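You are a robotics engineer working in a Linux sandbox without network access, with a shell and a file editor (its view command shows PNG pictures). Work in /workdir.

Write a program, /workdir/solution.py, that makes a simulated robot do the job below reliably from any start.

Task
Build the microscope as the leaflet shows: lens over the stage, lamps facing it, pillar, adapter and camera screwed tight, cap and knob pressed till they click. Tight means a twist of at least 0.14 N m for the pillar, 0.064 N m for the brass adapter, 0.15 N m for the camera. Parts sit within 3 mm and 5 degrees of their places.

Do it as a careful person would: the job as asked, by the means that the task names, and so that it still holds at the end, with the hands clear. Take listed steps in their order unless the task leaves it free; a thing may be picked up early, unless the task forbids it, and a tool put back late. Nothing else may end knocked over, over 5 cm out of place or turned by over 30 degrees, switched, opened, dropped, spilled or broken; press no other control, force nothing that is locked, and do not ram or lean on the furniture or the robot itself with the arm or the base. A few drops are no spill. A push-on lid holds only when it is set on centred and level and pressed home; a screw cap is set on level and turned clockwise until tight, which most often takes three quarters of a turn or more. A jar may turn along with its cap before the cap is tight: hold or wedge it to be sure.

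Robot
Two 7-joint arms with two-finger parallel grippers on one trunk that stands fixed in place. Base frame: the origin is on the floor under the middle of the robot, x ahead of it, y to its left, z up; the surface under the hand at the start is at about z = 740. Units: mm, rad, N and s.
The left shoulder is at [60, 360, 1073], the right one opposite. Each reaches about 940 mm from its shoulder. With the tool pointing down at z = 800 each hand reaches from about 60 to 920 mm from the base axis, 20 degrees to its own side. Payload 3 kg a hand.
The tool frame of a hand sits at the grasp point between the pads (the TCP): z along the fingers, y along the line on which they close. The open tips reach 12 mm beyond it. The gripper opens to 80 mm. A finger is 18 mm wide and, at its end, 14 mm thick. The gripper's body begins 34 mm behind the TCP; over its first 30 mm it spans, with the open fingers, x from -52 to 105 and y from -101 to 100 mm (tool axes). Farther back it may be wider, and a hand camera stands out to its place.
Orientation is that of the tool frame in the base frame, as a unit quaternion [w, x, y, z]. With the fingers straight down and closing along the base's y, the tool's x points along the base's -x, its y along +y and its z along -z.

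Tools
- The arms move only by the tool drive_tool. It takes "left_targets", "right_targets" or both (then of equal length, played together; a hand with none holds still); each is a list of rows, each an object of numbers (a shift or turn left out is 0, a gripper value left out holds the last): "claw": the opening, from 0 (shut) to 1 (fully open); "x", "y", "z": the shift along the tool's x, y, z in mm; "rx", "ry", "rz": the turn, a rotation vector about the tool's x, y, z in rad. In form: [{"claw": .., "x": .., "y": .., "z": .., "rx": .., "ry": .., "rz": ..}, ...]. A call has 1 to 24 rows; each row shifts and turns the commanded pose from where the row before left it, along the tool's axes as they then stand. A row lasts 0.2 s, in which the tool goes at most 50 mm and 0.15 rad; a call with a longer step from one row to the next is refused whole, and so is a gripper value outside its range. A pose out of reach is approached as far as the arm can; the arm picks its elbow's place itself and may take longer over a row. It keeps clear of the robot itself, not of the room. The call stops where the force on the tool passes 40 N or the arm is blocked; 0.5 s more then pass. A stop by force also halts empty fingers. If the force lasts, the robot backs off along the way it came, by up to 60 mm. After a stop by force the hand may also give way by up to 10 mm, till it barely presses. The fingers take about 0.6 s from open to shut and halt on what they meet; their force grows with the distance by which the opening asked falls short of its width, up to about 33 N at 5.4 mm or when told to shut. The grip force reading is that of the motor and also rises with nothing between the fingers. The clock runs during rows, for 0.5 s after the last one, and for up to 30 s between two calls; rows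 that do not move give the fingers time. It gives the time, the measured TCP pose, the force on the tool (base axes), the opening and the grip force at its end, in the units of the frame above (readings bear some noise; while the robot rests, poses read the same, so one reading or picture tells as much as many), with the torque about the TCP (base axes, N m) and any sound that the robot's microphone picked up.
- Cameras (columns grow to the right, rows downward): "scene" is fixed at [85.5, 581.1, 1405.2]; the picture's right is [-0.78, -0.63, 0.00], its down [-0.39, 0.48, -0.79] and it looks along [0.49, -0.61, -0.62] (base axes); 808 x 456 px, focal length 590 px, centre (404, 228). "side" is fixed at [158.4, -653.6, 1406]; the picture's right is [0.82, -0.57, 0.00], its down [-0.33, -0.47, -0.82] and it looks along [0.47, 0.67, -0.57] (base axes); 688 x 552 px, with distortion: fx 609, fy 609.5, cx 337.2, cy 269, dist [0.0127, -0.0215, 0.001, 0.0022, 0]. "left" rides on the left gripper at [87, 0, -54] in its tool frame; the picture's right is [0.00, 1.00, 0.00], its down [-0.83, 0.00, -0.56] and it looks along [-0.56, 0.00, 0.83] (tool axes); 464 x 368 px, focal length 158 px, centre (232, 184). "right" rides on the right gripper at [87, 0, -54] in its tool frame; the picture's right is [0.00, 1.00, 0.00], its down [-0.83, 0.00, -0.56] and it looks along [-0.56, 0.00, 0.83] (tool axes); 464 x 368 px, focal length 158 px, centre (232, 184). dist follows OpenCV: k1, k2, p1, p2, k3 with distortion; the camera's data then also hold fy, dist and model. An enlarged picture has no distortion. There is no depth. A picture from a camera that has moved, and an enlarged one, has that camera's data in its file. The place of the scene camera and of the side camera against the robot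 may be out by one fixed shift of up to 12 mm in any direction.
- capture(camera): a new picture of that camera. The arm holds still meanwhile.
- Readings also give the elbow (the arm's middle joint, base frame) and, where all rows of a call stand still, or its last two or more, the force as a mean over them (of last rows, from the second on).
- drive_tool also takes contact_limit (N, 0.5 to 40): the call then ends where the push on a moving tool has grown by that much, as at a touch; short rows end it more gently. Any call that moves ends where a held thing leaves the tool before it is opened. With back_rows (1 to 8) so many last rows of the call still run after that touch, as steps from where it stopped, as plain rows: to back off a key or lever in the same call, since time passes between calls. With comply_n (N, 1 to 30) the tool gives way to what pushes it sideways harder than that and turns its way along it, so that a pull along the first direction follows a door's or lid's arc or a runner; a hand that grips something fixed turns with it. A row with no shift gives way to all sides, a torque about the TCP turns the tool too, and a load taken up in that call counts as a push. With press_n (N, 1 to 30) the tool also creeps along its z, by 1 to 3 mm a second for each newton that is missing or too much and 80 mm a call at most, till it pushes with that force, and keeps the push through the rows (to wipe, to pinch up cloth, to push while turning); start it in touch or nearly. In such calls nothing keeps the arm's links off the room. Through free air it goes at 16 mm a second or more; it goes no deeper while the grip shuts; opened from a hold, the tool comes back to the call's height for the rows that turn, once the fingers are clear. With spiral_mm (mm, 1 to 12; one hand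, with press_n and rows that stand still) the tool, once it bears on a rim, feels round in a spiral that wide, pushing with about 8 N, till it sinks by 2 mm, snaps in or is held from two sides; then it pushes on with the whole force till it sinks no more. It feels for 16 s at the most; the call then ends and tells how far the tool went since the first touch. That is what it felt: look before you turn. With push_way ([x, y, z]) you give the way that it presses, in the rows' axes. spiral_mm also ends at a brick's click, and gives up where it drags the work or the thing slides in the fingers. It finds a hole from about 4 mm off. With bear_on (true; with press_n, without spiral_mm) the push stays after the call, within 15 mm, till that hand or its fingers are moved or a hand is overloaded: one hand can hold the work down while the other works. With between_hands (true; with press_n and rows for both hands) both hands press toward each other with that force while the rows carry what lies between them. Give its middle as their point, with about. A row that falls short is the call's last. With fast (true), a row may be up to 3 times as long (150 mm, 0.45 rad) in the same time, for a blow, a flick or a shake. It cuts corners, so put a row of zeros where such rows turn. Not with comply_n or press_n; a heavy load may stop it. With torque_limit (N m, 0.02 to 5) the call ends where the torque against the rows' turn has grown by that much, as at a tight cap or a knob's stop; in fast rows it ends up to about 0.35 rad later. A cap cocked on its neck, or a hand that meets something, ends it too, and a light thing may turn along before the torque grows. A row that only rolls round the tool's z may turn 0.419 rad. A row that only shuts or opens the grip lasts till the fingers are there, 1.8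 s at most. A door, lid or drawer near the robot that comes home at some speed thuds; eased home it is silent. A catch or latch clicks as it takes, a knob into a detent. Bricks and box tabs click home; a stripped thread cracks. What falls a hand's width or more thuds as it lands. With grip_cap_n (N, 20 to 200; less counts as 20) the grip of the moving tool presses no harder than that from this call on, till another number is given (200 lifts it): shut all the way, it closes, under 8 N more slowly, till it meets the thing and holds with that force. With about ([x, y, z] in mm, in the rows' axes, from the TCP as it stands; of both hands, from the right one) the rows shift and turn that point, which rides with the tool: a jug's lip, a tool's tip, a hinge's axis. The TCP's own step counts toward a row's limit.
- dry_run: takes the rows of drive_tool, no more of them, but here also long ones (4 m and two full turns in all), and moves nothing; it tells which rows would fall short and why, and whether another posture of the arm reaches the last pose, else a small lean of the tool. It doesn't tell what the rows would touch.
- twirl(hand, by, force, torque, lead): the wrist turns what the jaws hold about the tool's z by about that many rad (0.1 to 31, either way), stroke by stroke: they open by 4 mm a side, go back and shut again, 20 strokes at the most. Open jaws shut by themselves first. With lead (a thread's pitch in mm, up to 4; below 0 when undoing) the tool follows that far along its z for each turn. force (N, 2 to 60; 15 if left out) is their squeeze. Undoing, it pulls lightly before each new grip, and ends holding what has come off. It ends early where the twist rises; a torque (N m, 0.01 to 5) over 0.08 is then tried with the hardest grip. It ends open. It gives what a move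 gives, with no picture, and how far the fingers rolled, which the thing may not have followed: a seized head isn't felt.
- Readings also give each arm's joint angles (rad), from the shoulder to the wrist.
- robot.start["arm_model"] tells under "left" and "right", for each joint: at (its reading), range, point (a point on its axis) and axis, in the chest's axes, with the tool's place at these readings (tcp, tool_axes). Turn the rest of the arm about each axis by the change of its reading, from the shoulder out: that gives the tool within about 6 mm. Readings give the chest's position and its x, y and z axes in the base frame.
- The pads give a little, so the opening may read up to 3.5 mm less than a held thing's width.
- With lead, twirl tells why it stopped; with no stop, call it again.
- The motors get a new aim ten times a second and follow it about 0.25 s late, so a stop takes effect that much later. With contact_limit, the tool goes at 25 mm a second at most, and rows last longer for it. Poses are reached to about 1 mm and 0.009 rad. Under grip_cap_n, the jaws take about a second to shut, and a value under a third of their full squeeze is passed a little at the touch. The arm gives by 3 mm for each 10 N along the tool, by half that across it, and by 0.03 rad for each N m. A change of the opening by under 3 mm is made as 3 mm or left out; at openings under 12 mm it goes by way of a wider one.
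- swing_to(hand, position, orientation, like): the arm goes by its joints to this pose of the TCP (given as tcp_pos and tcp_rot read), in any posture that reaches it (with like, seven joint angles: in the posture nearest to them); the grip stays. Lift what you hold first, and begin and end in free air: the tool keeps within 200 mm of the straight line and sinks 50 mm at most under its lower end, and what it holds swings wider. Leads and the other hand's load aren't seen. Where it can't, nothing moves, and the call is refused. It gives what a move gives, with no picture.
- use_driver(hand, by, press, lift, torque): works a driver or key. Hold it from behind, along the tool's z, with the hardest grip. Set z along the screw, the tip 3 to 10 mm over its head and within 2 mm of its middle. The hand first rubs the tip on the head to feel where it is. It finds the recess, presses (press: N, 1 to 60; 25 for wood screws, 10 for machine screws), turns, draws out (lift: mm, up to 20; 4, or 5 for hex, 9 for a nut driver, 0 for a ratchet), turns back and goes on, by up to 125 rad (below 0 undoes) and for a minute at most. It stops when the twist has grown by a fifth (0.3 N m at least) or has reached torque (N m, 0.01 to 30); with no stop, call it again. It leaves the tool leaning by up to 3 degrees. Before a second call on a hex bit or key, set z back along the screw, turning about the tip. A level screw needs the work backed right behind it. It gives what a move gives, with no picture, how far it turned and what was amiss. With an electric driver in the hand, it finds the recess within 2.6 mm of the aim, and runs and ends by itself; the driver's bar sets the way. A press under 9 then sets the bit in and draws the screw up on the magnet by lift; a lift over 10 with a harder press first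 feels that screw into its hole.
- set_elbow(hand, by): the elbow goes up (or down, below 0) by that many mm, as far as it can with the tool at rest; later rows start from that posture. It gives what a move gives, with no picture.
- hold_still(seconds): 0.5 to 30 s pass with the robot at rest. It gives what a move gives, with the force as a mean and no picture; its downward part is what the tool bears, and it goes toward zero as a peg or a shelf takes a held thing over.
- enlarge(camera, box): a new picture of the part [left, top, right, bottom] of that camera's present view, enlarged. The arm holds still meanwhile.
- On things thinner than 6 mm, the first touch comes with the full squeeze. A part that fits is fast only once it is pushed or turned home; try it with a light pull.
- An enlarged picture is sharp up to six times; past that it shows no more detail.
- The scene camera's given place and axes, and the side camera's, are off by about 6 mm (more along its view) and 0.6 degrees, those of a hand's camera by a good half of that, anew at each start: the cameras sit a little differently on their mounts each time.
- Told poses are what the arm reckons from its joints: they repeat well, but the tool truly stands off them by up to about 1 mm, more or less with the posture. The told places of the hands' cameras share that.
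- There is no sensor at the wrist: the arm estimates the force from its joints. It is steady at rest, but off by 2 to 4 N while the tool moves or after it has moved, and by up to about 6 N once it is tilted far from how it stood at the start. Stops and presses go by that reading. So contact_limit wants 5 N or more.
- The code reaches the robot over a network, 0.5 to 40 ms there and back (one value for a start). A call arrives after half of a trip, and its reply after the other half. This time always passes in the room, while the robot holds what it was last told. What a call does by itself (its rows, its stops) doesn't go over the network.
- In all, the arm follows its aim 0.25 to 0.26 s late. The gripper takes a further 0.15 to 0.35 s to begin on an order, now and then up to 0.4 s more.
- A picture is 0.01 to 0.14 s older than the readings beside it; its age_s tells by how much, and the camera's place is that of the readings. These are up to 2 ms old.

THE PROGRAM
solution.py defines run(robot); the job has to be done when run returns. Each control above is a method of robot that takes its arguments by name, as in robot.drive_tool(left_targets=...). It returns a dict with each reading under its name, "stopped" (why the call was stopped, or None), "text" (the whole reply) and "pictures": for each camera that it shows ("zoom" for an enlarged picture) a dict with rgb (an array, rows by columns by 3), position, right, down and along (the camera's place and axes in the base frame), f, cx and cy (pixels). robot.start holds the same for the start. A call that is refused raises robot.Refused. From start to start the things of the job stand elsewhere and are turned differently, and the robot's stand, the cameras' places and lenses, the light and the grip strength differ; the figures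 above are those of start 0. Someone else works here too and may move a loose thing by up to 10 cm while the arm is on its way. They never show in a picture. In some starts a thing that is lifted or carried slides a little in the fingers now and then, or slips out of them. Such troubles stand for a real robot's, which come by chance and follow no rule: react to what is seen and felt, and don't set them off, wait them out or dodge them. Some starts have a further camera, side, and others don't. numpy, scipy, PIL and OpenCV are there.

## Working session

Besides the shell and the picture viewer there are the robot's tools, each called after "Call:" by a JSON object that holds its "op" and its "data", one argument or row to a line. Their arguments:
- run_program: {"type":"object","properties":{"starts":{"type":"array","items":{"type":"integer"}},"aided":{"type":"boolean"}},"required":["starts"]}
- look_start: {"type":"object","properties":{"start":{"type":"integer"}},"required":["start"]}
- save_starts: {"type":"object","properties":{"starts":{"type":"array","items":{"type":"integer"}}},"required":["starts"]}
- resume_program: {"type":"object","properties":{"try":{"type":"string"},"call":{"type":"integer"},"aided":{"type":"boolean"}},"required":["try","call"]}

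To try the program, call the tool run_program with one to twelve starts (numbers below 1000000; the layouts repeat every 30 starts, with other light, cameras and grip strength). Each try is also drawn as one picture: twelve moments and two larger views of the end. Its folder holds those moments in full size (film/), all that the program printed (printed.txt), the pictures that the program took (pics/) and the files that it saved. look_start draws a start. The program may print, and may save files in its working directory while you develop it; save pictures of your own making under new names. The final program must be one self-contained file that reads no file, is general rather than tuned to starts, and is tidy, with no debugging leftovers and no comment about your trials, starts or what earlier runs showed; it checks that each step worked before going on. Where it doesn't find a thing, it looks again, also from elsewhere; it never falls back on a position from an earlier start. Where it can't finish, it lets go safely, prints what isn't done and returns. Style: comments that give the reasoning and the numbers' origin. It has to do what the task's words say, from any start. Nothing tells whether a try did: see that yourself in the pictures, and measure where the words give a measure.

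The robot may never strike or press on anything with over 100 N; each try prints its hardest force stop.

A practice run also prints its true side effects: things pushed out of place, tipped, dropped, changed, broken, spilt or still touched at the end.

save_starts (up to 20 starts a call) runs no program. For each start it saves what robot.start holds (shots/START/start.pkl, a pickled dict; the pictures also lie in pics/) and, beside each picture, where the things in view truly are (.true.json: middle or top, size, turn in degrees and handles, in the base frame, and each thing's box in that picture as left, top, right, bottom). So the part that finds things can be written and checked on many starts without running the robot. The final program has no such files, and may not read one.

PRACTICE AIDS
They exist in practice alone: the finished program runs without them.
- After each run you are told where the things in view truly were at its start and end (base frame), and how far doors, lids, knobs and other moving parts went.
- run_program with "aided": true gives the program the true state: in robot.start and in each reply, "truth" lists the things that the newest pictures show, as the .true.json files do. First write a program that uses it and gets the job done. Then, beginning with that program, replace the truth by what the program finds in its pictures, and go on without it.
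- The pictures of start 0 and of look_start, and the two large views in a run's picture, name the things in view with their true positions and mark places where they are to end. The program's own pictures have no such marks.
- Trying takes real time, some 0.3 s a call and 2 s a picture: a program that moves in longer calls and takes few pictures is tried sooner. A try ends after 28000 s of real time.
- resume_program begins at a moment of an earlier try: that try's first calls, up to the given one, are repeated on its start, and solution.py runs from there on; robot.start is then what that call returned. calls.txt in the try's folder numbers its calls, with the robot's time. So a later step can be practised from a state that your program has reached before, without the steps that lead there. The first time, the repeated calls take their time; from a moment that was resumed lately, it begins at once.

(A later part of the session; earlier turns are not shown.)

Call:
{"op": "run_program", "data": {
  "starts": [402,403,404,405,406,407,408,409,410,411,412,413]
}}

```text
start 402: the program ran to its end; ended at 4453 s after 2921 calls; force stops 9, the hardest at 40 N; side effects: none; picture: runs/068_start402/film.png
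truly, at the start (base frame, mm): stage disc middle [543.0, 125.0, 761.0], turned -90.0 degrees; lamp middle [492.0, -164.0, 757.0], turned -159.0 degrees; lamp middle [509.0, -324.0, 758.0], turned 9.0 degrees; height sleeve middle [869.0, 217.0, 775.0], turned -123.0 degrees; focus arm middle [626.0, 289.0, 765.0], turned -176.0 degrees; zoom lens middle [512.0, -40.0, 784.0], turned -131.0 degrees; dimmer knob middle [498.0, 268.0, 756.0], turned 65.0 degrees; pillar middle [743.0, 115.0, 837.0], turned -90.0 degrees; pillar cap middle [813.0, -299.0, 747.0], turned 129.0 degrees; brass adapter middle [809.0, -234.0, 762.0], turned -85.0 degrees; camera middle [625.0, -152.0, 771.0], turned 29.0 degrees; microscope foot middle [658.0, -15.0, 764.0], turned -90.0 degrees; microscope work board middle [643.0, -15.0, 751.0], turned -90.0 degrees; white charging lead middle [767.0, -410.0, 742.0]
truly, at the end (base frame, mm): stage disc middle [639.0, -13.0, 765.0], turned -43.0 degrees; lamp middle [639.0, 39.0, 796.0], turned -90.0 degrees; lamp middle [639.0, -65.0, 796.0], turned 90.0 degrees; height sleeve middle [729.0, -14.0, 803.0], turned -151.0 degrees; focus arm middle [680.0, -12.0, 854.0], turned -92.0 degrees; zoom lens middle [639.0, -10.0, 833.0], turned 7.0 degrees; dimmer knob middle [591.0, 41.0, 775.0], turned -109.0 degrees; pillar middle [729.0, -14.0, 857.0], turned 4.0 degrees; pillar cap middle [729.0, -14.0, 945.0], turned -164.0 degrees; brass adapter middle [638.0, -11.0, 882.0], turned 89.0 degrees; camera middle [637.0, -11.0, 917.0], turned -63.0 degrees
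0.3 mm above and 1.0 degrees off its seat.
The knob is 0.9 mm aside, 0.6 mm above and 1.5 degrees off its seat.
The pillar is 0.5 mm aside, -0.3 mm above and 0.2 degrees off its seat.
The sleeve is 0.5 mm aside, 0.0 mm above and 0.3 degrees off its seat.
The focus arm is 0.2 mm aside, 0.8 mm above and 1.5 degrees off its seat.
The cap is 0.6 mm aside, -2.5 mm above and 1.9 degrees off its seat.
Trouble: the cap is not in its place.
The cap is 1.2 mm aside, -1.7 mm above and 1.5 degrees off its seat.
The lens is 0.4 mm aside, 0.2 mm above and 0.5 degrees off its seat.
The adapter is 0.3 mm aside, 0.1 mm above and 1.2 degrees off its seat.
Trouble: the focus arm is not on the pillar as it should be.
Trouble: the focus arm is not on the pillar as it should be.
The camera is 3.0 mm aside, 1.4 mm above and 7.9 degrees off its seat.
Trouble: the camera is not in its place.
The camera is 0.6 mm aside, -0.4 mm above and 1.2 degrees off its seat.
Trouble: the pillar is not where it was.
Trouble: the focus arm is not on the pillar as it should be.
Trouble: the focus arm is not on the pillar as it should be.
The camera is 0.4 mm aside, -0.9 mm above and 0.9 degrees off its seat.
Trouble: the lens is not over the stage.
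The camera is 3.0 mm aside, -0.2 mm above and 1.6 degrees off its seat.
Trouble: the camera is not in its place.
The camera is 3.4 mm aside, 0.6 mm above and 2.5 degrees off its seat.
Trouble: the camera is not in its place.
The camera is 3.6 mm aside, -2.9 mm above and 5.6 degrees off its seat.
Trouble: the camera is not in its place.
The camera is 0.7 mm aside, -0.7 mm above and 1.2 degrees off its seat.
The lamp is 0.3 mm aside, 0.6 mm above and 0.6 degrees off its seat.
The lamp is 0.5 mm aside, -0.0 mm above and 1.6 degrees off its seat.
Trouble: the focus arm is not on the pillar as it should be.
Trouble: the focus arm is not on the pillar as it should be.
Trouble: the focus arm is not on the pillar as it should be.
Trouble: the focus arm is not on the pillar as it should be.
The camera is 0.8 mm aside, -0.1 mm above and 0.7 degrees off its seat.
Trouble: the lens is not over the stage.
The camera is 1.1 mm aside, -0.7 mm above and 2.2 degrees off its seat.
Trouble: the lens is not over the stage.
The camera is 4.5 mm aside, -1.4 mm above and 2.5 degrees off its seat.
Trouble: the camera is not in its place.
Trouble: the focus arm is not on the pillar as it should be.
Trouble: the focus arm is not on the pillar as it should be.
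Not done: camera.

start 403: the program ran to its end; ended at 1976 s after 1450 calls; force stops 1, the hardest at 40 N; side effects: none; picture: runs/068_start403/film.png
truly, at the start (base frame, mm): stage disc middle [493.0, 175.0, 761.0], turned -90.0 degrees; lamp middle [757.0, -77.0, 753.0], turned -70.0 degrees; lamp middle [688.0, -244.0, 757.0], turned 65.0 degrees; height sleeve middle [775.0, 268.0, 775.0], turned -82.0 degrees; focus arm middle [627.0, 275.0, 765.0], turned 110.0 degrees; zoom lens middle [640.0, -89.0, 784.0], turned 123.0 degrees; dimmer knob middle [446.0, 255.0, 756.0], turned 154.0 degrees; pillar middle [693.0, 165.0, 837.0], turned -90.0 degrees; pillar cap middle [779.0, -268.0, 747.0], turned 19.0 degrees; brass adapter middle [698.0, -198.0, 766.0], turned -102.0 degrees; camera middle [547.0, -119.0, 771.0], turned -28.0 degrees; microscope foot middle [608.0, 35.0, 764.0], turned -90.0 degrees; microscope work board middle [593.0, 35.0, 751.0], turned -90.0 degrees; white charging lead middle [717.0, -360.0, 742.0]; black charging lead middle [717.0, -484.0, 742.0]; small flat plug middle [816.0, -334.0, 744.0], turned -90.0 degrees
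truly, at the end (base frame, mm): stage disc middle [584.0, 36.0, 765.0], turned -51.0 degrees; lamp middle [584.0, 88.0, 796.0], turned -90.0 degrees; lamp middle [583.0, -17.0, 796.0], turned 90.0 degrees; height sleeve middle [674.0, 36.0, 803.0], turned -118.0 degrees; focus arm middle [625.0, 36.0, 854.0], turned -90.0 degrees; zoom lens middle [584.0, 36.0, 833.0], turned -166.0 degrees; dimmer knob middle [536.0, 90.0, 775.0], turned -37.0 degrees; pillar middle [674.0, 36.0, 857.0], turned 0.0 degrees; pillar cap middle [673.0, 36.0, 945.0], turned 39.0 degrees; brass adapter middle [582.0, 36.0, 881.0], turned -35.0 degrees; camera middle [581.0, 36.0, 916.0], turned 175.0 degrees
The disc is 0.4 mm aside, 0.9 mm above and 0.2 degrees off its seat.
The lamp is 1.2 mm aside, 0.6 mm above and 3.8 degrees off its seat.
The lamp is 0.3 mm aside, 0.2 mm above and 2.1 degrees off its seat.
The knob is 0.8 mm aside, 0.5 mm above and 0.8 degrees off its seat.
Trouble: the pillar slipped out of the left hand.
The pillar is 0.1 mm aside, -0.4 mm above and 0.1 degrees off its seat.
The sleeve is 0.3 mm aside, -0.1 mm above and 0.2 degrees off its seat.
The focus arm is 0.4 mm aside, 1.0 mm above and 1.5 degrees off its seat.
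Trouble: the cap is not where it was.
The cap is 0.1 mm aside, -1.1 mm above and 0.4 degrees off its seat.
The lens is 0.4 mm aside, -0.2 mm above and 0.1 degrees off its seat.
The adapter is 0.3 mm aside, -0.1 mm above and 0.6 degrees off its seat.
The camera is 0.4 mm aside, -1.0 mm above and 0.7 degrees off its seat.
The camera is 0.1 mm aside, -0.4 mm above and 1.5 degrees off its seat.
The lamp is 0.1 mm aside, 0.7 mm above and 1.0 degrees off its seat.
The lamp is 0.4 mm aside, 0.1 mm above and 0.7 degrees off its seat.
The camera is 0.0 mm aside, -0.4 mm above and 1.5 degrees off its seat.
The microscope is built.

start 404: the program ran to its end; ended at 2201 s after 1586 calls; force stops 4, the hardest at 40 N; side effects: none; picture: runs/068_start404/film.png
truly, at the start (base frame, mm): stage disc middle [493.0, 125.0, 761.0], turned -90.0 degrees; lamp middle [547.0, -158.0, 757.0], turned 64.0 degrees; lamp middle [471.0, -245.0, 757.0], turned 11.0 degrees; height sleeve middle [793.0, 264.0, 758.0], turned 91.0 degrees; focus arm middle [516.0, 276.0, 765.0], turned 10.0 degrees; zoom lens middle [718.0, -152.0, 784.0], turned -11.0 degrees; dimmer knob middle [630.0, 256.0, 756.0], turned -43.0 degrees; pillar middle [693.0, 115.0, 837.0], turned -90.0 degrees; pillar cap middle [748.0, -275.0, 753.0], turned -175.0 degrees; brass adapter middle [677.0, -313.0, 766.0], turned 106.0 degrees; camera middle [467.0, -65.0, 771.0], turned 117.0 degrees; white charging lead middle [717.0, -410.0, 742.0]; small flat plug middle [816.0, -384.0, 744.0], turned -90.0 degrees; microscope foot middle [608.0, -15.0, 764.0], turned -90.0 degrees; black charging lead middle [718.0, -534.0, 742.0]; wide plug middle [817.0, -436.0, 744.0], turned -90.0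 degrees
truly, at the end (base frame, mm): stage disc middle [583.0, -15.0, 765.0], turned -135.0 degrees; lamp middle [583.0, 37.0, 796.0], turned -90.0 degrees; lamp middle [583.0, -68.0, 796.0], turned 90.0 degrees; height sleeve middle [673.0, -15.0, 803.0], turned 166.0 degrees; focus arm middle [625.0, -15.0, 854.0], turned -91.0 degrees; zoom lens middle [584.0, -15.0, 833.0], turned -18.0 degrees; dimmer knob middle [535.0, 39.0, 775.0], turned 125.0 degrees; pillar middle [673.0, -15.0, 857.0], turned -26.0 degrees; pillar cap middle [673.0, -15.0, 945.0], turned -105.0 degrees; brass adapter middle [582.0, -15.0, 882.0], turned 171.0 degrees; camera middle [581.0, -14.0, 917.0], turned -26.0 degrees
The disc is 0.1 mm aside, 0.8 mm above and 0.2 degrees off its seat.
The lamp is 0.5 mm aside, 0.8 mm above and 1.0 degrees off its seat.
The lamp is 0.5 mm aside, 0.5 mm above and 0.7 degrees off its seat.
The knob is 0.7 mm aside, 0.4 mm above and 1.2 degrees off its seat.
The pillar is 0.1 mm aside, -0.1 mm above and 0.1 degrees off its seat.
The sleeve is 0.4 mm aside, -0.2 mm above and 0.1 degrees off its seat.
The focus arm is 0.2 mm aside, 0.8 mm above and 1.7 degrees off its seat.
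The cap is 0.2 mm aside, -0.5 mm above and 0.1 degrees off its seat.
The lens is 0.3 mm aside, 0.0 mm above and 0.4 degrees off its seat.
The adapter is 0.1 mm aside, 0.2 mm above and 0.1 degrees off its seat.
The camera is 0.2 mm aside, -0.8 mm above and 1.2 degrees off its seat.
Trouble: the lens is not over the stage.
The camera is 0.2 mm aside, -0.6 mm above and 0.9 degrees off its seat.
The camera is 0.7 mm aside, -1.3 mm above and 2.5 degrees off its seat.
Trouble: the lens is not over the stage.
The camera is 0.3 mm aside, -0.6 mm above and 1.0 degrees off its seat.
The lamp is 0.3 mm aside, 0.5 mm above and 0.3 degrees off its seat.
The lamp is 0.2 mm aside, 0.3 mm above and 1.2 degrees off its seat.
The camera is 0.3 mm aside, -0.6 mm above and 0.4 degrees off its seat.
The microscope is built.

start 405: the program ran to its end; ended at 2053 s after 1464 calls; force stops 2, the hardest at 40 N; side effects: none; picture: runs/068_start405/film.png
truly, at the start (base frame, mm): stage disc middle [393.0, 175.0, 761.0], turned -90.0 degrees; lamp middle [327.0, 113.0, 753.0], turned -163.0 degrees; lamp middle [338.0, -202.0, 770.0], turned -34.0 degrees; height sleeve middle [641.0, 319.0, 783.0], turned -105.0 degrees; focus arm middle [530.0, 364.0, 763.0], turned -173.0 degrees; zoom lens middle [352.0, -26.0, 784.0], turned 83.0 degrees; dimmer knob middle [417.0, 284.0, 756.0], turned -89.0 degrees; pillar middle [593.0, 165.0, 837.0], turned -90.0 degrees; pillar cap middle [596.0, -201.0, 755.0], turned -93.0 degrees; brass adapter middle [595.0, -288.0, 762.0], turned -76.0 degrees; camera middle [611.0, -134.0, 771.0], turned 115.0 degrees; microscope foot middle [508.0, 35.0, 764.0], turned -90.0 degrees; microscope work board middle [493.0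, 35.0, 751.0], turned -90.0 degrees; white charging lead middle [617.0, -360.0, 742.0]; microscope leaflet middle [817.0, 135.0, 873.0], turned -91.0 degrees; small flat plug middle [716.0, -334.0, 744.0], turned -90.0 degrees
truly, at the end (base frame, mm): stage disc middle [485.0, 37.0, 765.0], turned -139.0 degrees; lamp middle [484.0, 89.0, 796.0], turned -90.0 degrees; lamp middle [484.0, -15.0, 796.0], turned 90.0 degrees; height sleeve middle [574.0, 37.0, 803.0], turned 44.0 degrees; focus arm middle [526.0, 36.0, 854.0], turned -90.0 degrees; zoom lens middle [485.0, 36.0, 833.0], turned 136.0 degrees; dimmer knob middle [437.0, 91.0, 775.0], turned 87.0 degrees; pillar middle [574.0, 36.0, 857.0], turned -22.0 degrees; pillar cap middle [574.0, 36.0, 945.0], turned -133.0 degrees; brass adapter middle [483.0, 36.0, 881.0], turned 21.0 degrees; camera middle [482.0, 36.0, 917.0], turned 16.0 degrees
The disc is 0.6 mm aside, 0.7 mm above and 0.1 degrees off its seat.
The lamp is 0.5 mm aside, 0.5 mm above and 0.6 degrees off its seat.
The lamp is 0.2 mm aside, 0.7 mm above and 0.5 degrees off its seat.
The knob is 0.6 mm aside, 0.2 mm above and 0.4 degrees off its seat.
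The pillar is 0.2 mm aside, -0.2 mm above and 0.1 degrees off its seat.
The sleeve is 0.7 mm aside, -0.0 mm above and 0.1 degrees off its seat.
The focus arm is 0.3 mm aside, 1.8 mm above and 1.7 degrees off its seat.
The cap is 0.2 mm aside, -0.1 mm above and 0.5 degrees off its seat.
The lens is 0.4 mm aside, 0.1 mm above and 0.4 degrees off its seat.
The adapter is 0.2 mm aside, 0.5 mm above and 0.4 degrees off its seat.
The camera is 0.3 mm aside, -1.1 mm above and 1.3 degrees off its seat.
The camera is 0.5 mm aside, -1.4 mm above and 1.0 degrees off its seat.
Trouble: the lens is not over the stage.
The camera is 0.6 mm aside, -1.3 mm above and 1.2 degrees off its seat.
The lamp is 0.4 mm aside, 0.3 mm above and 0.3 degrees off its seat.
The lamp is 0.3 mm aside, 0.4 mm above and 1.1 degrees off its seat.
The camera is 0.6 mm aside, -1.4 mm above and 0.9 degrees off its seat.
The microscope is built.

start 406: the program ran to its end; ended at 2017 s after 1458 calls; force stops 4, the hardest at 40 N; side effects: none; picture: runs/068_start406/film.png
truly, at the start (base frame, mm): stage disc middle [493.0, 175.0, 761.0], turned -90.0 degrees; lamp middle [461.0, 38.0, 757.0], turned 74.0 degrees; lamp middle [436.0, -191.0, 770.0], turned 54.0 degrees; height sleeve middle [777.0, 265.0, 775.0], turned -40.0 degrees; focus arm middle [580.0, 250.0, 765.0], turned -90.0 degrees; zoom lens middle [688.0, -116.0, 784.0], turned 85.0 degrees; dimmer knob middle [469.0, 362.0, 751.0], turned -1.0 degrees; pillar middle [693.0, 165.0, 837.0], turned -90.0 degrees; pillar cap middle [670.0, -198.0, 755.0], turned 158.0 degrees; brass adapter middle [781.0, -227.0, 757.0], turned -97.0 degrees; camera middle [550.0, -91.0, 771.0], turned -47.0 degrees;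 microscope foot middle [608.0, 35.0, 764.0], turned -90.0 degrees; microscope work board middle [593.0, 35.0, 751.0], turned -90.0 degrees; white charging lead middle [717.0, -360.0, 742.0]; small flat plug middle [816.0, -334.0, 744.0], turned -90.0 degrees; microscope leaflet middle [940.0, 66.0, 873.0], turned -89.0 degrees
truly, at the end (base frame, mm): stage disc middle [583.0, 35.0, 765.0], turned -54.0 degrees; lamp middle [583.0, 87.0, 796.0], turned -90.0 degrees; lamp middle [583.0, -17.0, 796.0], turned 90.0 degrees; height sleeve middle [674.0, 35.0, 803.0], turned -95.0 degrees; focus arm middle [625.0, 35.0, 854.0], turned -91.0 degrees; zoom lens middle [584.0, 36.0, 833.0], turned 89.0 degrees; dimmer knob middle [536.0, 89.0, 775.0], turned 0.0 degrees; pillar middle [673.0, 35.0, 857.0], turned -10.0 degrees; pillar cap middle [673.0, 35.0, 945.0], turned -137.0 degrees; brass adapter middle [582.0, 36.0, 882.0], turned -142.0 degrees; camera middle [581.0, 36.0, 917.0], turned 146.0 degrees
The disc is 0.5 mm aside, 0.9 mm above and 0.1 degrees off its seat.
The lamp is 0.3 mm aside, 0.6 mm above and 0.9 degrees off its seat.
The lamp is 0.5 mm aside, 0.4 mm above and 1.2 degrees off its seat.
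The knob is 0.8 mm aside, 0.4 mm above and 1.4 degrees off its seat.
The pillar is 0.2 mm aside, -0.2 mm above and 0.1 degrees off its seat.
The sleeve is 0.3 mm aside, -0.1 mm above and 0.2 degrees off its seat.
The focus arm is 0.5 mm aside, 1.6 mm above and 1.8 degrees off its seat.
Trouble: the lens is not over the stage.
The focus arm is 0.5 mm aside, 1.6 mm above and 1.4 degrees off its seat.
The cap is 0.1 mm aside, -0.7 mm above and 0.1 degrees off its seat.
The lens is 0.4 mm aside, 0.1 mm above and 0.4 degrees off its seat.
The adapter is 0.1 mm aside, 0.4 mm above and 0.5 degrees off its seat.
The camera is 0.3 mm aside, -0.9 mm above and 1.0 degrees off its seat.
The camera is 0.5 mm aside, -0.8 mm above and 0.3 degrees off its seat.
The lamp is 0.2 mm aside, 0.3 mm above and 0.9 degrees off its seat.
The lamp is 0.2 mm aside, 0.2 mm above and 0.7 degrees off its seat.
The camera is 0.3 mm aside, -1.0 mm above and 0.7 degrees off its seat.
The microscope is built.

start 407: the program ran to its end; ended at 1863 s after 1403 calls; force stops 3, the hardest at 40 N; side effects: none; picture: runs/068_start407/film.png
truly, at the start (base frame, mm): stage disc middle [493.0, 175.0, 761.0], turned -90.0 degrees; lamp middle [419.0, -85.0, 751.0], turned -77.0 degrees; lamp middle [751.0, -166.0, 770.0], turned 96.0 degrees; height sleeve middle [653.0, 227.0, 783.0], turned -63.0 degrees; focus arm middle [627.0, 306.0, 765.0], turned -85.0 degrees; zoom lens middle [460.0, 40.0, 784.0], turned 157.0 degrees; dimmer knob middle [527.0, 299.0, 756.0], turned 148.0 degrees; pillar middle [693.0, 165.0, 837.0], turned -90.0 degrees; pillar cap middle [719.0, -295.0, 747.0], turned 70.0 degrees; brass adapter middle [673.0, -182.0, 766.0], turned -96.0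 degrees; camera middle [613.0, -99.0, 771.0], turned 51.0 degrees; white charging lead middle [717.0, -360.0, 742.0]; microscope foot middle [608.0, 35.0, 764.0], turned -90.0 degrees; microscope work board middle [593.0, 35.0, 751.0], turned -90.0 degrees; small flat plug middle [816.0, -334.0, 744.0], turned -90.0 degrees; wide plug middle [817.0, -386.0, 744.0], turned -90.0 degrees
truly, at the end (base frame, mm): stage disc middle [583.0, 35.0, 765.0], turned -150.0 degrees; lamp middle [584.0, 87.0, 796.0], turned -90.0 degrees; lamp middle [584.0, -17.0, 796.0], turned 90.0 degrees; height sleeve middle [674.0, 35.0, 803.0], turned -140.0 degrees; focus arm middle [625.0, 35.0, 854.0], turned -90.0 degrees; zoom lens middle [584.0, 35.0, 833.0], turned 57.0 degrees; dimmer knob middle [536.0, 89.0, 775.0], turned -54.0 degrees; pillar middle [674.0, 35.0, 857.0], turned -13.0 degrees; pillar cap middle [674.0, 35.0, 945.0], turned -16.0 degrees; brass adapter middle [583.0, 35.0, 882.0], turned -147.0 degrees; camera middle [582.0, 35.0, 917.0], turned -41.0 degrees
The disc is 0.5 mm aside, 0.8 mm above and 0.1 degrees off its seat.
The lamp is 0.3 mm aside, 0.7 mm above and 2.9 degrees off its seat.
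The lamp is 0.7 mm aside, 0.3 mm above and 1.6 degrees off its seat.
The knob is 0.7 mm aside, 0.3 mm above and 0.8 degrees off its seat.
The pillar is 0.3 mm aside, 0.1 mm above and 0.1 degrees off its seat.
The sleeve is 0.6 mm aside, -0.3 mm above and 0.1 degrees off its seat.
The focus arm is 0.6 mm aside, 1.4 mm above and 1.6 degrees off its seat.
The cap is 0.2 mm aside, -1.1 mm above and 0.3 degrees off its seat.
The lens is 0.3 mm aside, 0.2 mm above and 0.2 degrees off its seat.
The adapter is 0.2 mm aside, 0.1 mm above and 0.4 degrees off its seat.
The camera is 0.3 mm aside, -1.1 mm above and 0.7 degrees off its seat.
The camera is 0.1 mm aside, -0.7 mm above and 0.6 degrees off its seat.
The lamp is 0.5 mm aside, 0.6 mm above and 0.6 degrees off its seat.
The lamp is 0.2 mm aside, 0.2 mm above and 0.5 degrees off its seat.
The camera is 0.2 mm aside, -0.5 mm above and 1.0 degrees off its seat.
The microscope is built.

start 408: the program ran to its end; ended at 2013 s after 1448 calls; force stops 2, the hardest at 40 N; side effects: none; picture: runs/068_start408/film.png
truly, at the start (base frame, mm): stage disc middle [393.0, 125.0, 761.0], turned -90.0 degrees; lamp middle [494.0, -142.0, 757.0], turned -155.0 degrees; lamp middle [349.0, -297.0, 757.0], turned 70.0 degrees; height sleeve middle [627.0, 262.0, 783.0], turned -126.0 degrees; focus arm middle [507.0, 203.0, 765.0], turned 176.0 degrees; zoom lens middle [692.0, -19.0, 763.0], turned 111.0 degrees; dimmer knob middle [434.0, 272.0, 756.0], turned 147.0 degrees; pillar middle [593.0, 115.0, 837.0], turned -90.0 degrees; pillar cap middle [339.0, -236.0, 753.0], turned -130.0 degrees; brass adapter middle [600.0, -269.0, 766.0], turned -119.0 degrees; camera middle [374.0, -89.0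, 771.0], turned 98.0 degrees; white charging lead middle [617.0, -410.0, 742.0]; microscope foot middle [508.0, -15.0, 764.0], turned -90.0 degrees; small flat plug middle [716.0, -384.0, 744.0], turned -90.0 degrees; microscope work board middle [493.0, -15.0, 751.0], turned -90.0 degrees; wide plug middle [717.0, -436.0, 744.0], turned -90.0 degrees
truly, at the end (base frame, mm): stage disc middle [484.0, -14.0, 765.0], turned -132.0 degrees; lamp middle [485.0, 38.0, 796.0], turned -90.0 degrees; lamp middle [485.0, -66.0, 796.0], turned 90.0 degrees; height sleeve middle [575.0, -14.0, 803.0], turned -111.0 degrees; focus arm middle [526.0, -14.0, 854.0], turned -90.0 degrees; zoom lens middle [486.0, -14.0, 833.0], turned -39.0 degrees; dimmer knob middle [437.0, 40.0, 775.0], turned -54.0 degrees; pillar middle [575.0, -14.0, 857.0], turned -22.0 degrees; pillar cap middle [575.0, -14.0, 945.0], turned -120.0 degrees; brass adapter middle [484.0, -14.0, 881.0], turned 24.0 degrees; camera middle [483.0, -14.0, 916.0], turned 30.0 degrees
The disc is 0.4 mm aside, 0.7 mm above and 0.1 degrees off its seat.
The lamp is 0.2 mm aside, 0.4 mm above and 1.0 degrees off its seat.
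The lamp is 1.6 mm aside, 0.6 mm above and 3.3 degrees off its seat.
The knob is 0.5 mm aside, 0.4 mm above and 0.2 degrees off its seat.
The pillar is 0.1 mm aside, -0.1 mm above and 0.0 degrees off its seat.
The sleeve is 0.6 mm aside, 0.2 mm above and 0.1 degrees off its seat.
The focus arm is 0.1 mm aside, 1.0 mm above and 1.8 degrees off its seat.
The cap is 0.2 mm aside, -0.7 mm above and 0.2 degrees off its seat.
The lens is 0.3 mm aside, -0.2 mm above and 0.1 degrees off its seat.
The adapter is 0.2 mm aside, 0.2 mm above and 0.3 degrees off its seat.
The camera is 0.5 mm aside, -1.8 mm above and 0.3 degrees off its seat.
The camera is 0.2 mm aside, -1.4 mm above and 0.9 degrees off its seat.
The lamp is 0.5 mm aside, 0.3 mm above and 0.5 degrees off its seat.
The lamp is 0.5 mm aside, 0.4 mm above and 0.9 degrees off its seat.
The camera is 0.1 mm aside, -1.1 mm above and 1.1 degrees off its seat.
The microscope is built.

start 409: the program ran to its end; ended at 2049 s after 1504 calls; force stops 2, the hardest at 40 N; side effects: none; picture: runs/068_start409/film.png
truly, at the start (base frame, mm): stage disc middle [493.0, 75.0, 761.0], turned -90.0 degrees; lamp middle [442.0, -175.0, 757.0], turned 125.0 degrees; lamp middle [476.0, -315.0, 757.0], turned -99.0 degrees; height sleeve middle [704.0, 167.0, 783.0], turned 171.0 degrees; focus arm middle [575.0, 185.0, 765.0], turned -4.0 degrees; zoom lens middle [457.0, -20.0, 784.0], turned -115.0 degrees; dimmer knob middle [467.0, 258.0, 752.0], turned -5.0 degrees; pillar middle [693.0, 65.0, 837.0], turned -90.0 degrees; pillar cap middle [783.0, -320.0, 747.0], turned 79.0 degrees; brass adapter middle [765.0, -266.0, 758.0], turned -96.0 degrees; camera middle [634.0, -195.0, 771.0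], turned -89.0 degrees; microscope foot middle [608.0, -65.0, 764.0], turned -90.0 degrees; microscope work board middle [593.0, -65.0, 751.0], turned -90.0 degrees; white charging lead middle [717.0, -460.0, 742.0]
truly, at the end (base frame, mm): stage disc middle [584.0, -64.0, 765.0], turned -72.0 degrees; lamp middle [584.0, -11.0, 796.0], turned -90.0 degrees; lamp middle [583.0, -116.0, 796.0], turned 90.0 degrees; height sleeve middle [674.0, -64.0, 803.0], turned 164.0 degrees; focus arm middle [625.0, -63.0, 854.0], turned -91.0 degrees; zoom lens middle [584.0, -63.0, 833.0], turned -77.0 degrees; dimmer knob middle [536.0, -9.0, 775.0], turned 92.0 degrees; pillar middle [674.0, -64.0, 857.0], turned -20.0 degrees; pillar cap middle [674.0, -64.0, 945.0], turned 14.0 degrees; brass adapter middle [583.0, -63.0, 882.0], turned -7.0 degrees; camera middle [581.0, -63.0, 917.0], turned 89.0 degrees
The disc is 0.5 mm aside, 0.7 mm above and 0.1 degrees off its seat.
The lamp is 0.4 mm aside, 0.4 mm above and 0.8 degrees off its seat.
The lamp is 0.7 mm aside, 0.4 mm above and 1.7 degrees off its seat.
The knob is 0.7 mm aside, 0.4 mm above and 0.2 degrees off its seat.
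The pillar is 0.2 mm aside, -0.4 mm above and 0.1 degrees off its seat.
The sleeve is 0.4 mm aside, -0.2 mm above and 0.1 degrees off its seat.
The focus arm is 0.3 mm aside, 1.1 mm above and 1.6 degrees off its seat.
The cap is 0.1 mm aside, -0.4 mm above and 0.4 degrees off its seat.
The lens is 0.4 mm aside, 0.1 mm above and 0.3 degrees off its seat.
The adapter is 0.1 mm aside, 0.3 mm above and 0.4 degrees off its seat.
The camera is 0.3 mm aside, -0.8 mm above and 0.5 degrees off its seat.
Trouble: the lens is not over the stage.
The camera is 0.3 mm aside, -0.9 mm above and 0.6 degrees off its seat.
Trouble: the lens is not over the stage.
The camera is 0.0 mm aside, -1.4 mm above and 0.1 degrees off its seat.
The camera is 0.2 mm aside, -1.1 mm above and 0.5 degrees off its seat.
The lamp is 0.1 mm aside, 0.2 mm above and 0.9 degrees off its seat.
The lamp is 0.2 mm aside, 0.4 mm above and 0.4 degrees off its seat.
The camera is 0.2 mm aside, -0.8 mm above and 0.7 degrees off its seat.
The microscope is built.

start 410: the program ran to its end; ended at 2119 s after 1544 calls; force stops 0; side effects: none; picture: runs/068_start410/film.png
truly, at the start (base frame, mm): stage disc middle [493.0, 225.0, 761.0], turned -90.0 degrees; lamp middle [753.0, 105.0, 755.0], turned 47.0 degrees; lamp middle [460.0, -201.0, 757.0], turned 49.0 degrees; height sleeve middle [648.0, 379.0, 783.0], turned 90.0 degrees; focus arm middle [464.0, 347.0, 765.0], turned 119.0 degrees; zoom lens middle [693.0, -45.0, 784.0], turned -90.0 degrees; dimmer knob middle [585.0, 384.0, 756.0], turned -137.0 degrees; pillar middle [693.0, 215.0, 837.0], turned -90.0 degrees; pillar cap middle [456.0, -136.0, 755.0], turned 120.0 degrees; brass adapter middle [726.0, -206.0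, 766.0], turned -174.0 degrees; camera middle [471.0, 63.0, 771.0], turned 165.0 degrees; microscope foot middle [608.0, 85.0, 764.0], turned -90.0 degrees; microscope work board middle [593.0, 85.0, 751.0], turned -90.0 degrees
truly, at the end (base frame, mm): stage disc middle [581.0, 83.0, 765.0], turned -46.0 degrees; lamp middle [581.0, 136.0, 796.0], turned -90.0 degrees; lamp middle [581.0, 31.0, 796.0], turned 90.0 degrees; height sleeve middle [671.0, 83.0, 803.0], turned -140.0 degrees; focus arm middle [623.0, 84.0, 854.0], turned -91.0 degrees; zoom lens middle [582.0, 84.0, 833.0], turned -6.0 degrees; dimmer knob middle [533.0, 138.0, 775.0], turned 7.0 degrees; pillar middle [671.0, 83.0, 857.0], turned -8.0 degrees; pillar cap middle [671.0, 83.0, 945.0], turned 115.0 degrees; brass adapter middle [580.0, 85.0, 882.0], turned 0.0 degrees; camera middle [579.0, 85.0, 917.0], turned 65.0 degrees
The disc is 0.4 mm aside, 0.8 mm above and 0.1 degrees off its seat.
The lamp is 0.1 mm aside, 0.3 mm above and 0.7 degrees off its seat.
The lamp is 0.8 mm aside, 0.8 mm above and 3.4 degrees off its seat.
The knob is 0.4 mm aside, 0.4 mm above and 2.1 degrees off its seat.
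The pillar is 0.5 mm aside, -0.2 mm above and 0.3 degrees off its seat.
The sleeve is 0.5 mm aside, 0.3 mm above and 0.3 degrees off its seat.
The focus arm is 0.4 mm aside, 1.0 mm above and 1.9 degrees off its seat.
The cap is 0.1 mm aside, -1.2 mm above and 0.5 degrees off its seat.
The lens is 0.4 mm aside, 0.2 mm above and 0.0 degrees off its seat.
Trouble: the adapter slipped out of the right hand.
The adapter is 0.3 mm aside, 0.3 mm above and 1.0 degrees off its seat.
The camera is 0.5 mm aside, -0.8 mm above and 0.8 degrees off its seat.
Trouble: the lens is not over the stage.
The camera is 0.5 mm aside, -1.0 mm above and 0.7 degrees off its seat.
The camera is 0.7 mm aside, -0.9 mm above and 1.3 degrees off its seat.
The lamp is 0.2 mm aside, 0.4 mm above and 0.5 degrees off its seat.
The lamp is 1.8 mm aside, 1.4 mm above and 0.8 degrees off its seat.
The camera is 0.6 mm aside, -0.9 mm above and 0.6 degrees off its seat.
The microscope is built.

start 411: the program ran to its end; ended at 2261 s after 1612 calls; force stops 2, the hardest at 40 N; side effects: none; picture: runs/068_start411/film.png
truly, at the start (base frame, mm): stage disc middle [493.0, 225.0, 761.0], turned -90.0 degrees; lamp middle [434.0, 261.0, 754.0], turned -174.0 degrees; lamp middle [429.0, -112.0, 770.0], turned 127.0 degrees; height sleeve middle [771.0, 333.0, 775.0], turned 69.0 degrees; focus arm middle [631.0, 362.0, 765.0], turned 139.0 degrees; zoom lens middle [802.0, 25.0, 771.0], turned -92.0 degrees; dimmer knob middle [472.0, 367.0, 756.0], turned 48.0 degrees; pillar middle [693.0, 215.0, 837.0], turned -90.0 degrees; pillar cap middle [766.0, -150.0, 747.0], turned -117.0 degrees; brass adapter middle [780.0, -221.0, 758.0], turned -56.0 degrees; camera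 middle [721.0, -56.0, 771.0], turned -134.0 degrees; microscope foot middle [608.0, 85.0, 764.0], turned -90.0 degrees; white charging lead middle [717.0, -310.0, 742.0]; microscope leaflet middle [927.0, 58.0, 873.0], turned -90.0 degrees; microscope work board middle [593.0, 85.0, 751.0], turned -90.0 degrees; small flat plug middle [816.0, -284.0, 744.0], turned -90.0 degrees
truly, at the end (base frame, mm): stage disc middle [583.0, 84.0, 765.0], turned -42.0 degrees; lamp middle [583.0, 136.0, 796.0], turned -90.0 degrees; lamp middle [583.0, 32.0, 796.0], turned 90.0 degrees; height sleeve middle [673.0, 84.0, 803.0], turned 44.0 degrees; focus arm middle [625.0, 84.0, 854.0], turned -90.0 degrees; zoom lens middle [584.0, 84.0, 833.0], turned -73.0 degrees; dimmer knob middle [535.0, 138.0, 775.0], turned -121.0 degrees; pillar middle [673.0, 84.0, 857.0], turned -8.0 degrees; pillar cap middle [673.0, 84.0, 945.0], turned -103.0 degrees; brass adapter middle [582.0, 84.0, 882.0], turned -71.0 degrees; camera middle [581.0, 85.0, 917.0], turned 176.0 degrees
Trouble: the disc slipped out of the left hand.
The disc is 0.3 mm aside, 0.8 mm above and 0.1 degrees off its seat.
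The lamp is 0.4 mm aside, 0.4 mm above and 0.8 degrees off its seat.
The lamp is 0.2 mm aside, 0.3 mm above and 0.5 degrees off its seat.
The knob is 0.7 mm aside, 0.2 mm above and 1.0 degrees off its seat.
The pillar is 0.2 mm aside, -0.4 mm above and 0.1 degrees off its seat.
The sleeve is 0.4 mm aside, 0.3 mm above and 0.2 degrees off its seat.
The focus arm is 0.5 mm aside, 1.2 mm above and 1.5 degrees off its seat.
The cap is 0.1 mm aside, -0.4 mm above and 0.1 degrees off its seat.
The lens is 0.3 mm aside, 0.1 mm above and 0.6 degrees off its seat.
Trouble: the adapter slipped out of the right hand.
The adapter is 0.3 mm aside, 0.1 mm above and 0.8 degrees off its seat.
The camera is 0.3 mm aside, -0.4 mm above and 0.8 degrees off its seat.
Trouble: the lens is not over the stage.
The camera is 0.3 mm aside, -0.8 mm above and 0.5 degrees off its seat.
The camera is 0.2 mm aside, 0.0 mm above and 1.8 degrees off its seat.
Trouble: the lens is not over the stage.
The camera is 0.1 mm aside, -1.2 mm above and 1.6 degrees off its seat.
The lamp is 0.2 mm aside, 0.3 mm above and 0.5 degrees off its seat.
The lamp is 0.2 mm aside, 0.3 mm above and 0.8 degrees off its seat.
The camera is 0.5 mm aside, -0.7 mm above and 1.4 degrees off its seat.
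The microscope is built.

start 412: the program ran to its end; ended at 2273 s after 1597 calls; force stops 1, the hardest at 40 N; side effects: none; picture: runs/068_start412/film.png
truly, at the start (base frame, mm): stage disc middle [443.0, 225.0, 761.0], turned -90.0 degrees; lamp middle [437.0, -18.0, 757.0], turned -81.0 degrees; lamp middle [383.0, -159.0, 770.0], turned -44.0 degrees; height sleeve middle [752.0, 311.0, 757.0], turned -89.0 degrees; focus arm middle [563.0, 278.0, 765.0], turned -1.0 degrees; zoom lens middle [747.0, 81.0, 763.0], turned -99.0 degrees; dimmer knob middle [490.0, 367.0, 756.0], turned -53.0 degrees; pillar middle [643.0, 215.0, 837.0], turned -90.0 degrees; pillar cap middle [627.0, -140.0, 755.0], turned -35.0 degrees; brass adapter middle [708.0, -221.0, 762.0], turned 161.0 degrees; camera middle [710.0, 27.0, 767.0], turned -136.0 degrees; microscope foot middle [558.0, 85.0, 764.0], turned -90.0 degrees; microscope work board middle [543.0, 85.0, 751.0], turned -90.0 degrees; white charging lead middle [667.0, -310.0, 742.0]; small flat plug middle [766.0, -284.0, 744.0], turned -90.0 degrees; wide plug middle [767.0, -336.0, 744.0], turned -90.0 degrees
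truly, at the end (base frame, mm): stage disc middle [534.0, 86.0, 765.0], turned -135.0 degrees; lamp middle [534.0, 138.0, 796.0], turned -90.0 degrees; lamp middle [533.0, 34.0, 796.0], turned 90.0 degrees; height sleeve middle [623.0, 85.0, 803.0], turned 17.0 degrees; focus arm middle [575.0, 85.0, 854.0], turned -90.0 degrees; zoom lens middle [534.0, 84.0, 833.0], turned 94.0 degrees; dimmer knob middle [486.0, 140.0, 775.0], turned 57.0 degrees; pillar middle [623.0, 85.0, 857.0], turned -22.0 degrees; pillar cap middle [623.0, 85.0, 945.0], turned -41.0 degrees; brass adapter middle [532.0, 84.0, 881.0], turned 108.0 degrees; camera middle [531.0, 84.0, 916.0], turned 92.0 degrees
The disc is 0.5 mm aside, 0.7 mm above and 0.0 degrees off its seat.
The lamp is 0.5 mm aside, 0.5 mm above and 0.5 degrees off its seat.
The lamp is 0.3 mm aside, 0.2 mm above and 1.2 degrees off its seat.
Trouble: the knob is not where it was.
The knob is 0.7 mm aside, 0.2 mm above and 0.6 degrees off its seat.
The pillar is 0.1 mm aside, -0.3 mm above and 0.1 degrees off its seat.
The sleeve is 0.5 mm aside, 0.2 mm above and 0.1 degrees off its seat.
The focus arm is 0.2 mm aside, 1.1 mm above and 1.7 degrees off its seat.
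The cap is 0.0 mm aside, -0.5 mm above and 0.5 degrees off its seat.
The lens is 0.4 mm aside, 0.0 mm above and 0.2 degrees off its seat.
Trouble: the adapter slipped out of the right hand.
The adapter is 0.2 mm aside, 0.0 mm above and 0.1 degrees off its seat.
The camera is 0.3 mm aside, -0.1 mm above and 0.4 degrees off its seat.
The camera is 0.4 mm aside, -1.2 mm above and 1.9 degrees off its seat.
Trouble: the lens is not over the stage.
The camera is 0.4 mm aside, -1.5 mm above and 1.7 degrees off its seat.
The lamp is 0.3 mm aside, 0.0 mm above and 0.2 degrees off its seat.
The lamp is 0.5 mm aside, 0.2 mm above and 0.8 degrees off its seat.
The camera is 0.4 mm aside, -1.4 mm above and 1.7 degrees off its seat.
The microscope is built.

start 413: the program ran to its end; ended at 2009 s after 1472 calls; force stops 0; side effects: none; picture: runs/068_start413/film.png
truly, at the start (base frame, mm): stage disc middle [493.0, 125.0, 761.0], turned -90.0 degrees; lamp middle [530.0, -136.0, 757.0], turned 23.0 degrees; lamp middle [660.0, -329.0, 756.0], turned -30.0 degrees; height sleeve middle [664.0, 272.0, 783.0], turned 139.0 degrees; focus arm middle [580.0, 200.0, 765.0], turned -90.0 degrees; zoom lens middle [446.0, -192.0, 784.0], turned 172.0 degrees; dimmer knob middle [431.0, 221.0, 752.0], turned 110.0 degrees; pillar middle [693.0, 115.0, 837.0], turned -90.0 degrees; pillar cap middle [738.0, -305.0, 755.0], turned -64.0 degrees; brass adapter middle [769.0, -236.0, 758.0], turned 174.0 degrees; camera middle [606.0, -134.0, 771.0], turned -27.0 degrees; microscope foot middle [608.0, -15.0, 764.0], turned -90.0 degrees; microscope work board middle [593.0, -15.0, 751.0], turned -90.0 degrees; white charging lead middle [717.0, -410.0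, 742.0]
truly, at the end (base frame, mm): stage disc middle [583.0, -15.0, 765.0], turned -52.0 degrees; lamp middle [583.0, 37.0, 796.0], turned -90.0 degrees; lamp middle [582.0, -67.0, 796.0], turned 90.0 degrees; height sleeve middle [673.0, -15.0, 803.0], turned 145.0 degrees; focus arm middle [624.0, -15.0, 854.0], turned -90.0 degrees; zoom lens middle [583.0, -16.0, 833.0], turned -169.0 degrees; dimmer knob middle [535.0, 40.0, 775.0], turned -118.0 degrees; pillar middle [672.0, -15.0, 857.0], turned -21.0 degrees; pillar cap middle [672.0, -15.0, 945.0], turned -58.0 degrees; brass adapter middle [582.0, -16.0, 881.0], turned -116.0 degrees; camera middle [580.0, -16.0, 917.0], turned 160.0 degrees
The disc is 0.5 mm aside, 1.0 mm above and 0.1 degrees off its seat.
The lamp is 0.4 mm aside, 0.8 mm above and 0.3 degrees off its seat.
The lamp is 0.1 mm aside, 0.8 mm above and 1.0 degrees off its seat.
The knob is 0.7 mm aside, 0.4 mm above and 1.0 degrees off its seat.
The pillar is 0.1 mm aside, -0.0 mm above and 0.1 degrees off its seat.
The sleeve is 0.2 mm aside, -0.0 mm above and 0.0 degrees off its seat.
The focus arm is 0.2 mm aside, 1.2 mm above and 2.0 degrees off its seat.
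The cap is 0.2 mm aside, -1.4 mm above and 0.1 degrees off its seat.
The lens is 0.7 mm aside, -0.2 mm above and 0.7 degrees off its seat.
The adapter is 0.3 mm aside, -0.0 mm above and 0.3 degrees off its seat.
Trouble: the camera slipped out of the right hand.
The camera is 0.3 mm aside, -0.5 mm above and 0.4 degrees off its seat.
The camera is 0.5 mm aside, -0.8 mm above and 0.9 degrees off its seat.
Trouble: the lens is not over the stage.
The camera is 0.2 mm aside, -0.4 mm above and 0.5 degrees off its seat.
The lamp is 0.1 mm aside, 0.4 mm above and 1.1 degrees off its seat.
The lamp is 0.2 mm aside, 0.1 mm above and 0.9 degrees off its seat.
The camera is 0.3 mm aside, -0.5 mm above and 0.1 degrees off its seat.
The microscope is built.
```

```bash
cd /workdir && cmp final.py solution.py && cmp runs/068_start413/solution.py solution.py && echo same && grep -c . solution.py && cat runs/068_start402/printed.txt | head -12; grep -h Trouble runs/068_start4{0[3-9],1?}/printed.txt | sort | uniq -c; ls runs/068_start402/pics/*.png | wc -l; tail -3 runs/068_start402/calls.txt
```

```text
same
2275
The disc is 0.6 mm aside, 0.9 mm above and 0.1 degrees off its seat.
The lamp is 0.3 mm aside, 1.0 mm above and 1.8 degrees off its seat.
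Trouble: the lamp is not where it was.
The lamp is 0.7 mm aside, 0.3 mm above and 1.0 degrees off its seat.
The knob is 0.9 mm aside, 0.6 mm above and 1.5 degrees off its seat.
The pillar is 0.5 mm aside, -0.3 mm above and 0.2 degrees off its seat.
The sleeve is 0.5 mm aside, 0.0 mm above and 0.3 degrees off its seat.
The focus arm is 0.2 mm aside, 0.8 mm above and 1.5 degrees off its seat.
The cap is 0.6 mm aside, -2.5 mm above and 1.9 degrees off its seat.
Trouble: the cap is not in its place.
The cap is 1.2 mm aside, -1.7 mm above and 1.5 degrees off its seat.
The lens is 0.4 mm aside, 0.2 mm above and 0.5 degrees off its seat.
      3 Trouble: the adapter slipped out of the right hand.
      1 Trouble: the camera slipped out of the right hand.
      1 Trouble: the cap is not where it was.
      1 Trouble: the disc slipped out of the left hand.
      1 Trouble: the knob is not where it was.
     11 Trouble: the lens is not over the stage.
      1 Trouble: the pillar slipped out of the left hand.
674
2919 4445.1 s enlarge
2920 4450.1 s swing_to
2921 4452.5 s swing_to
```

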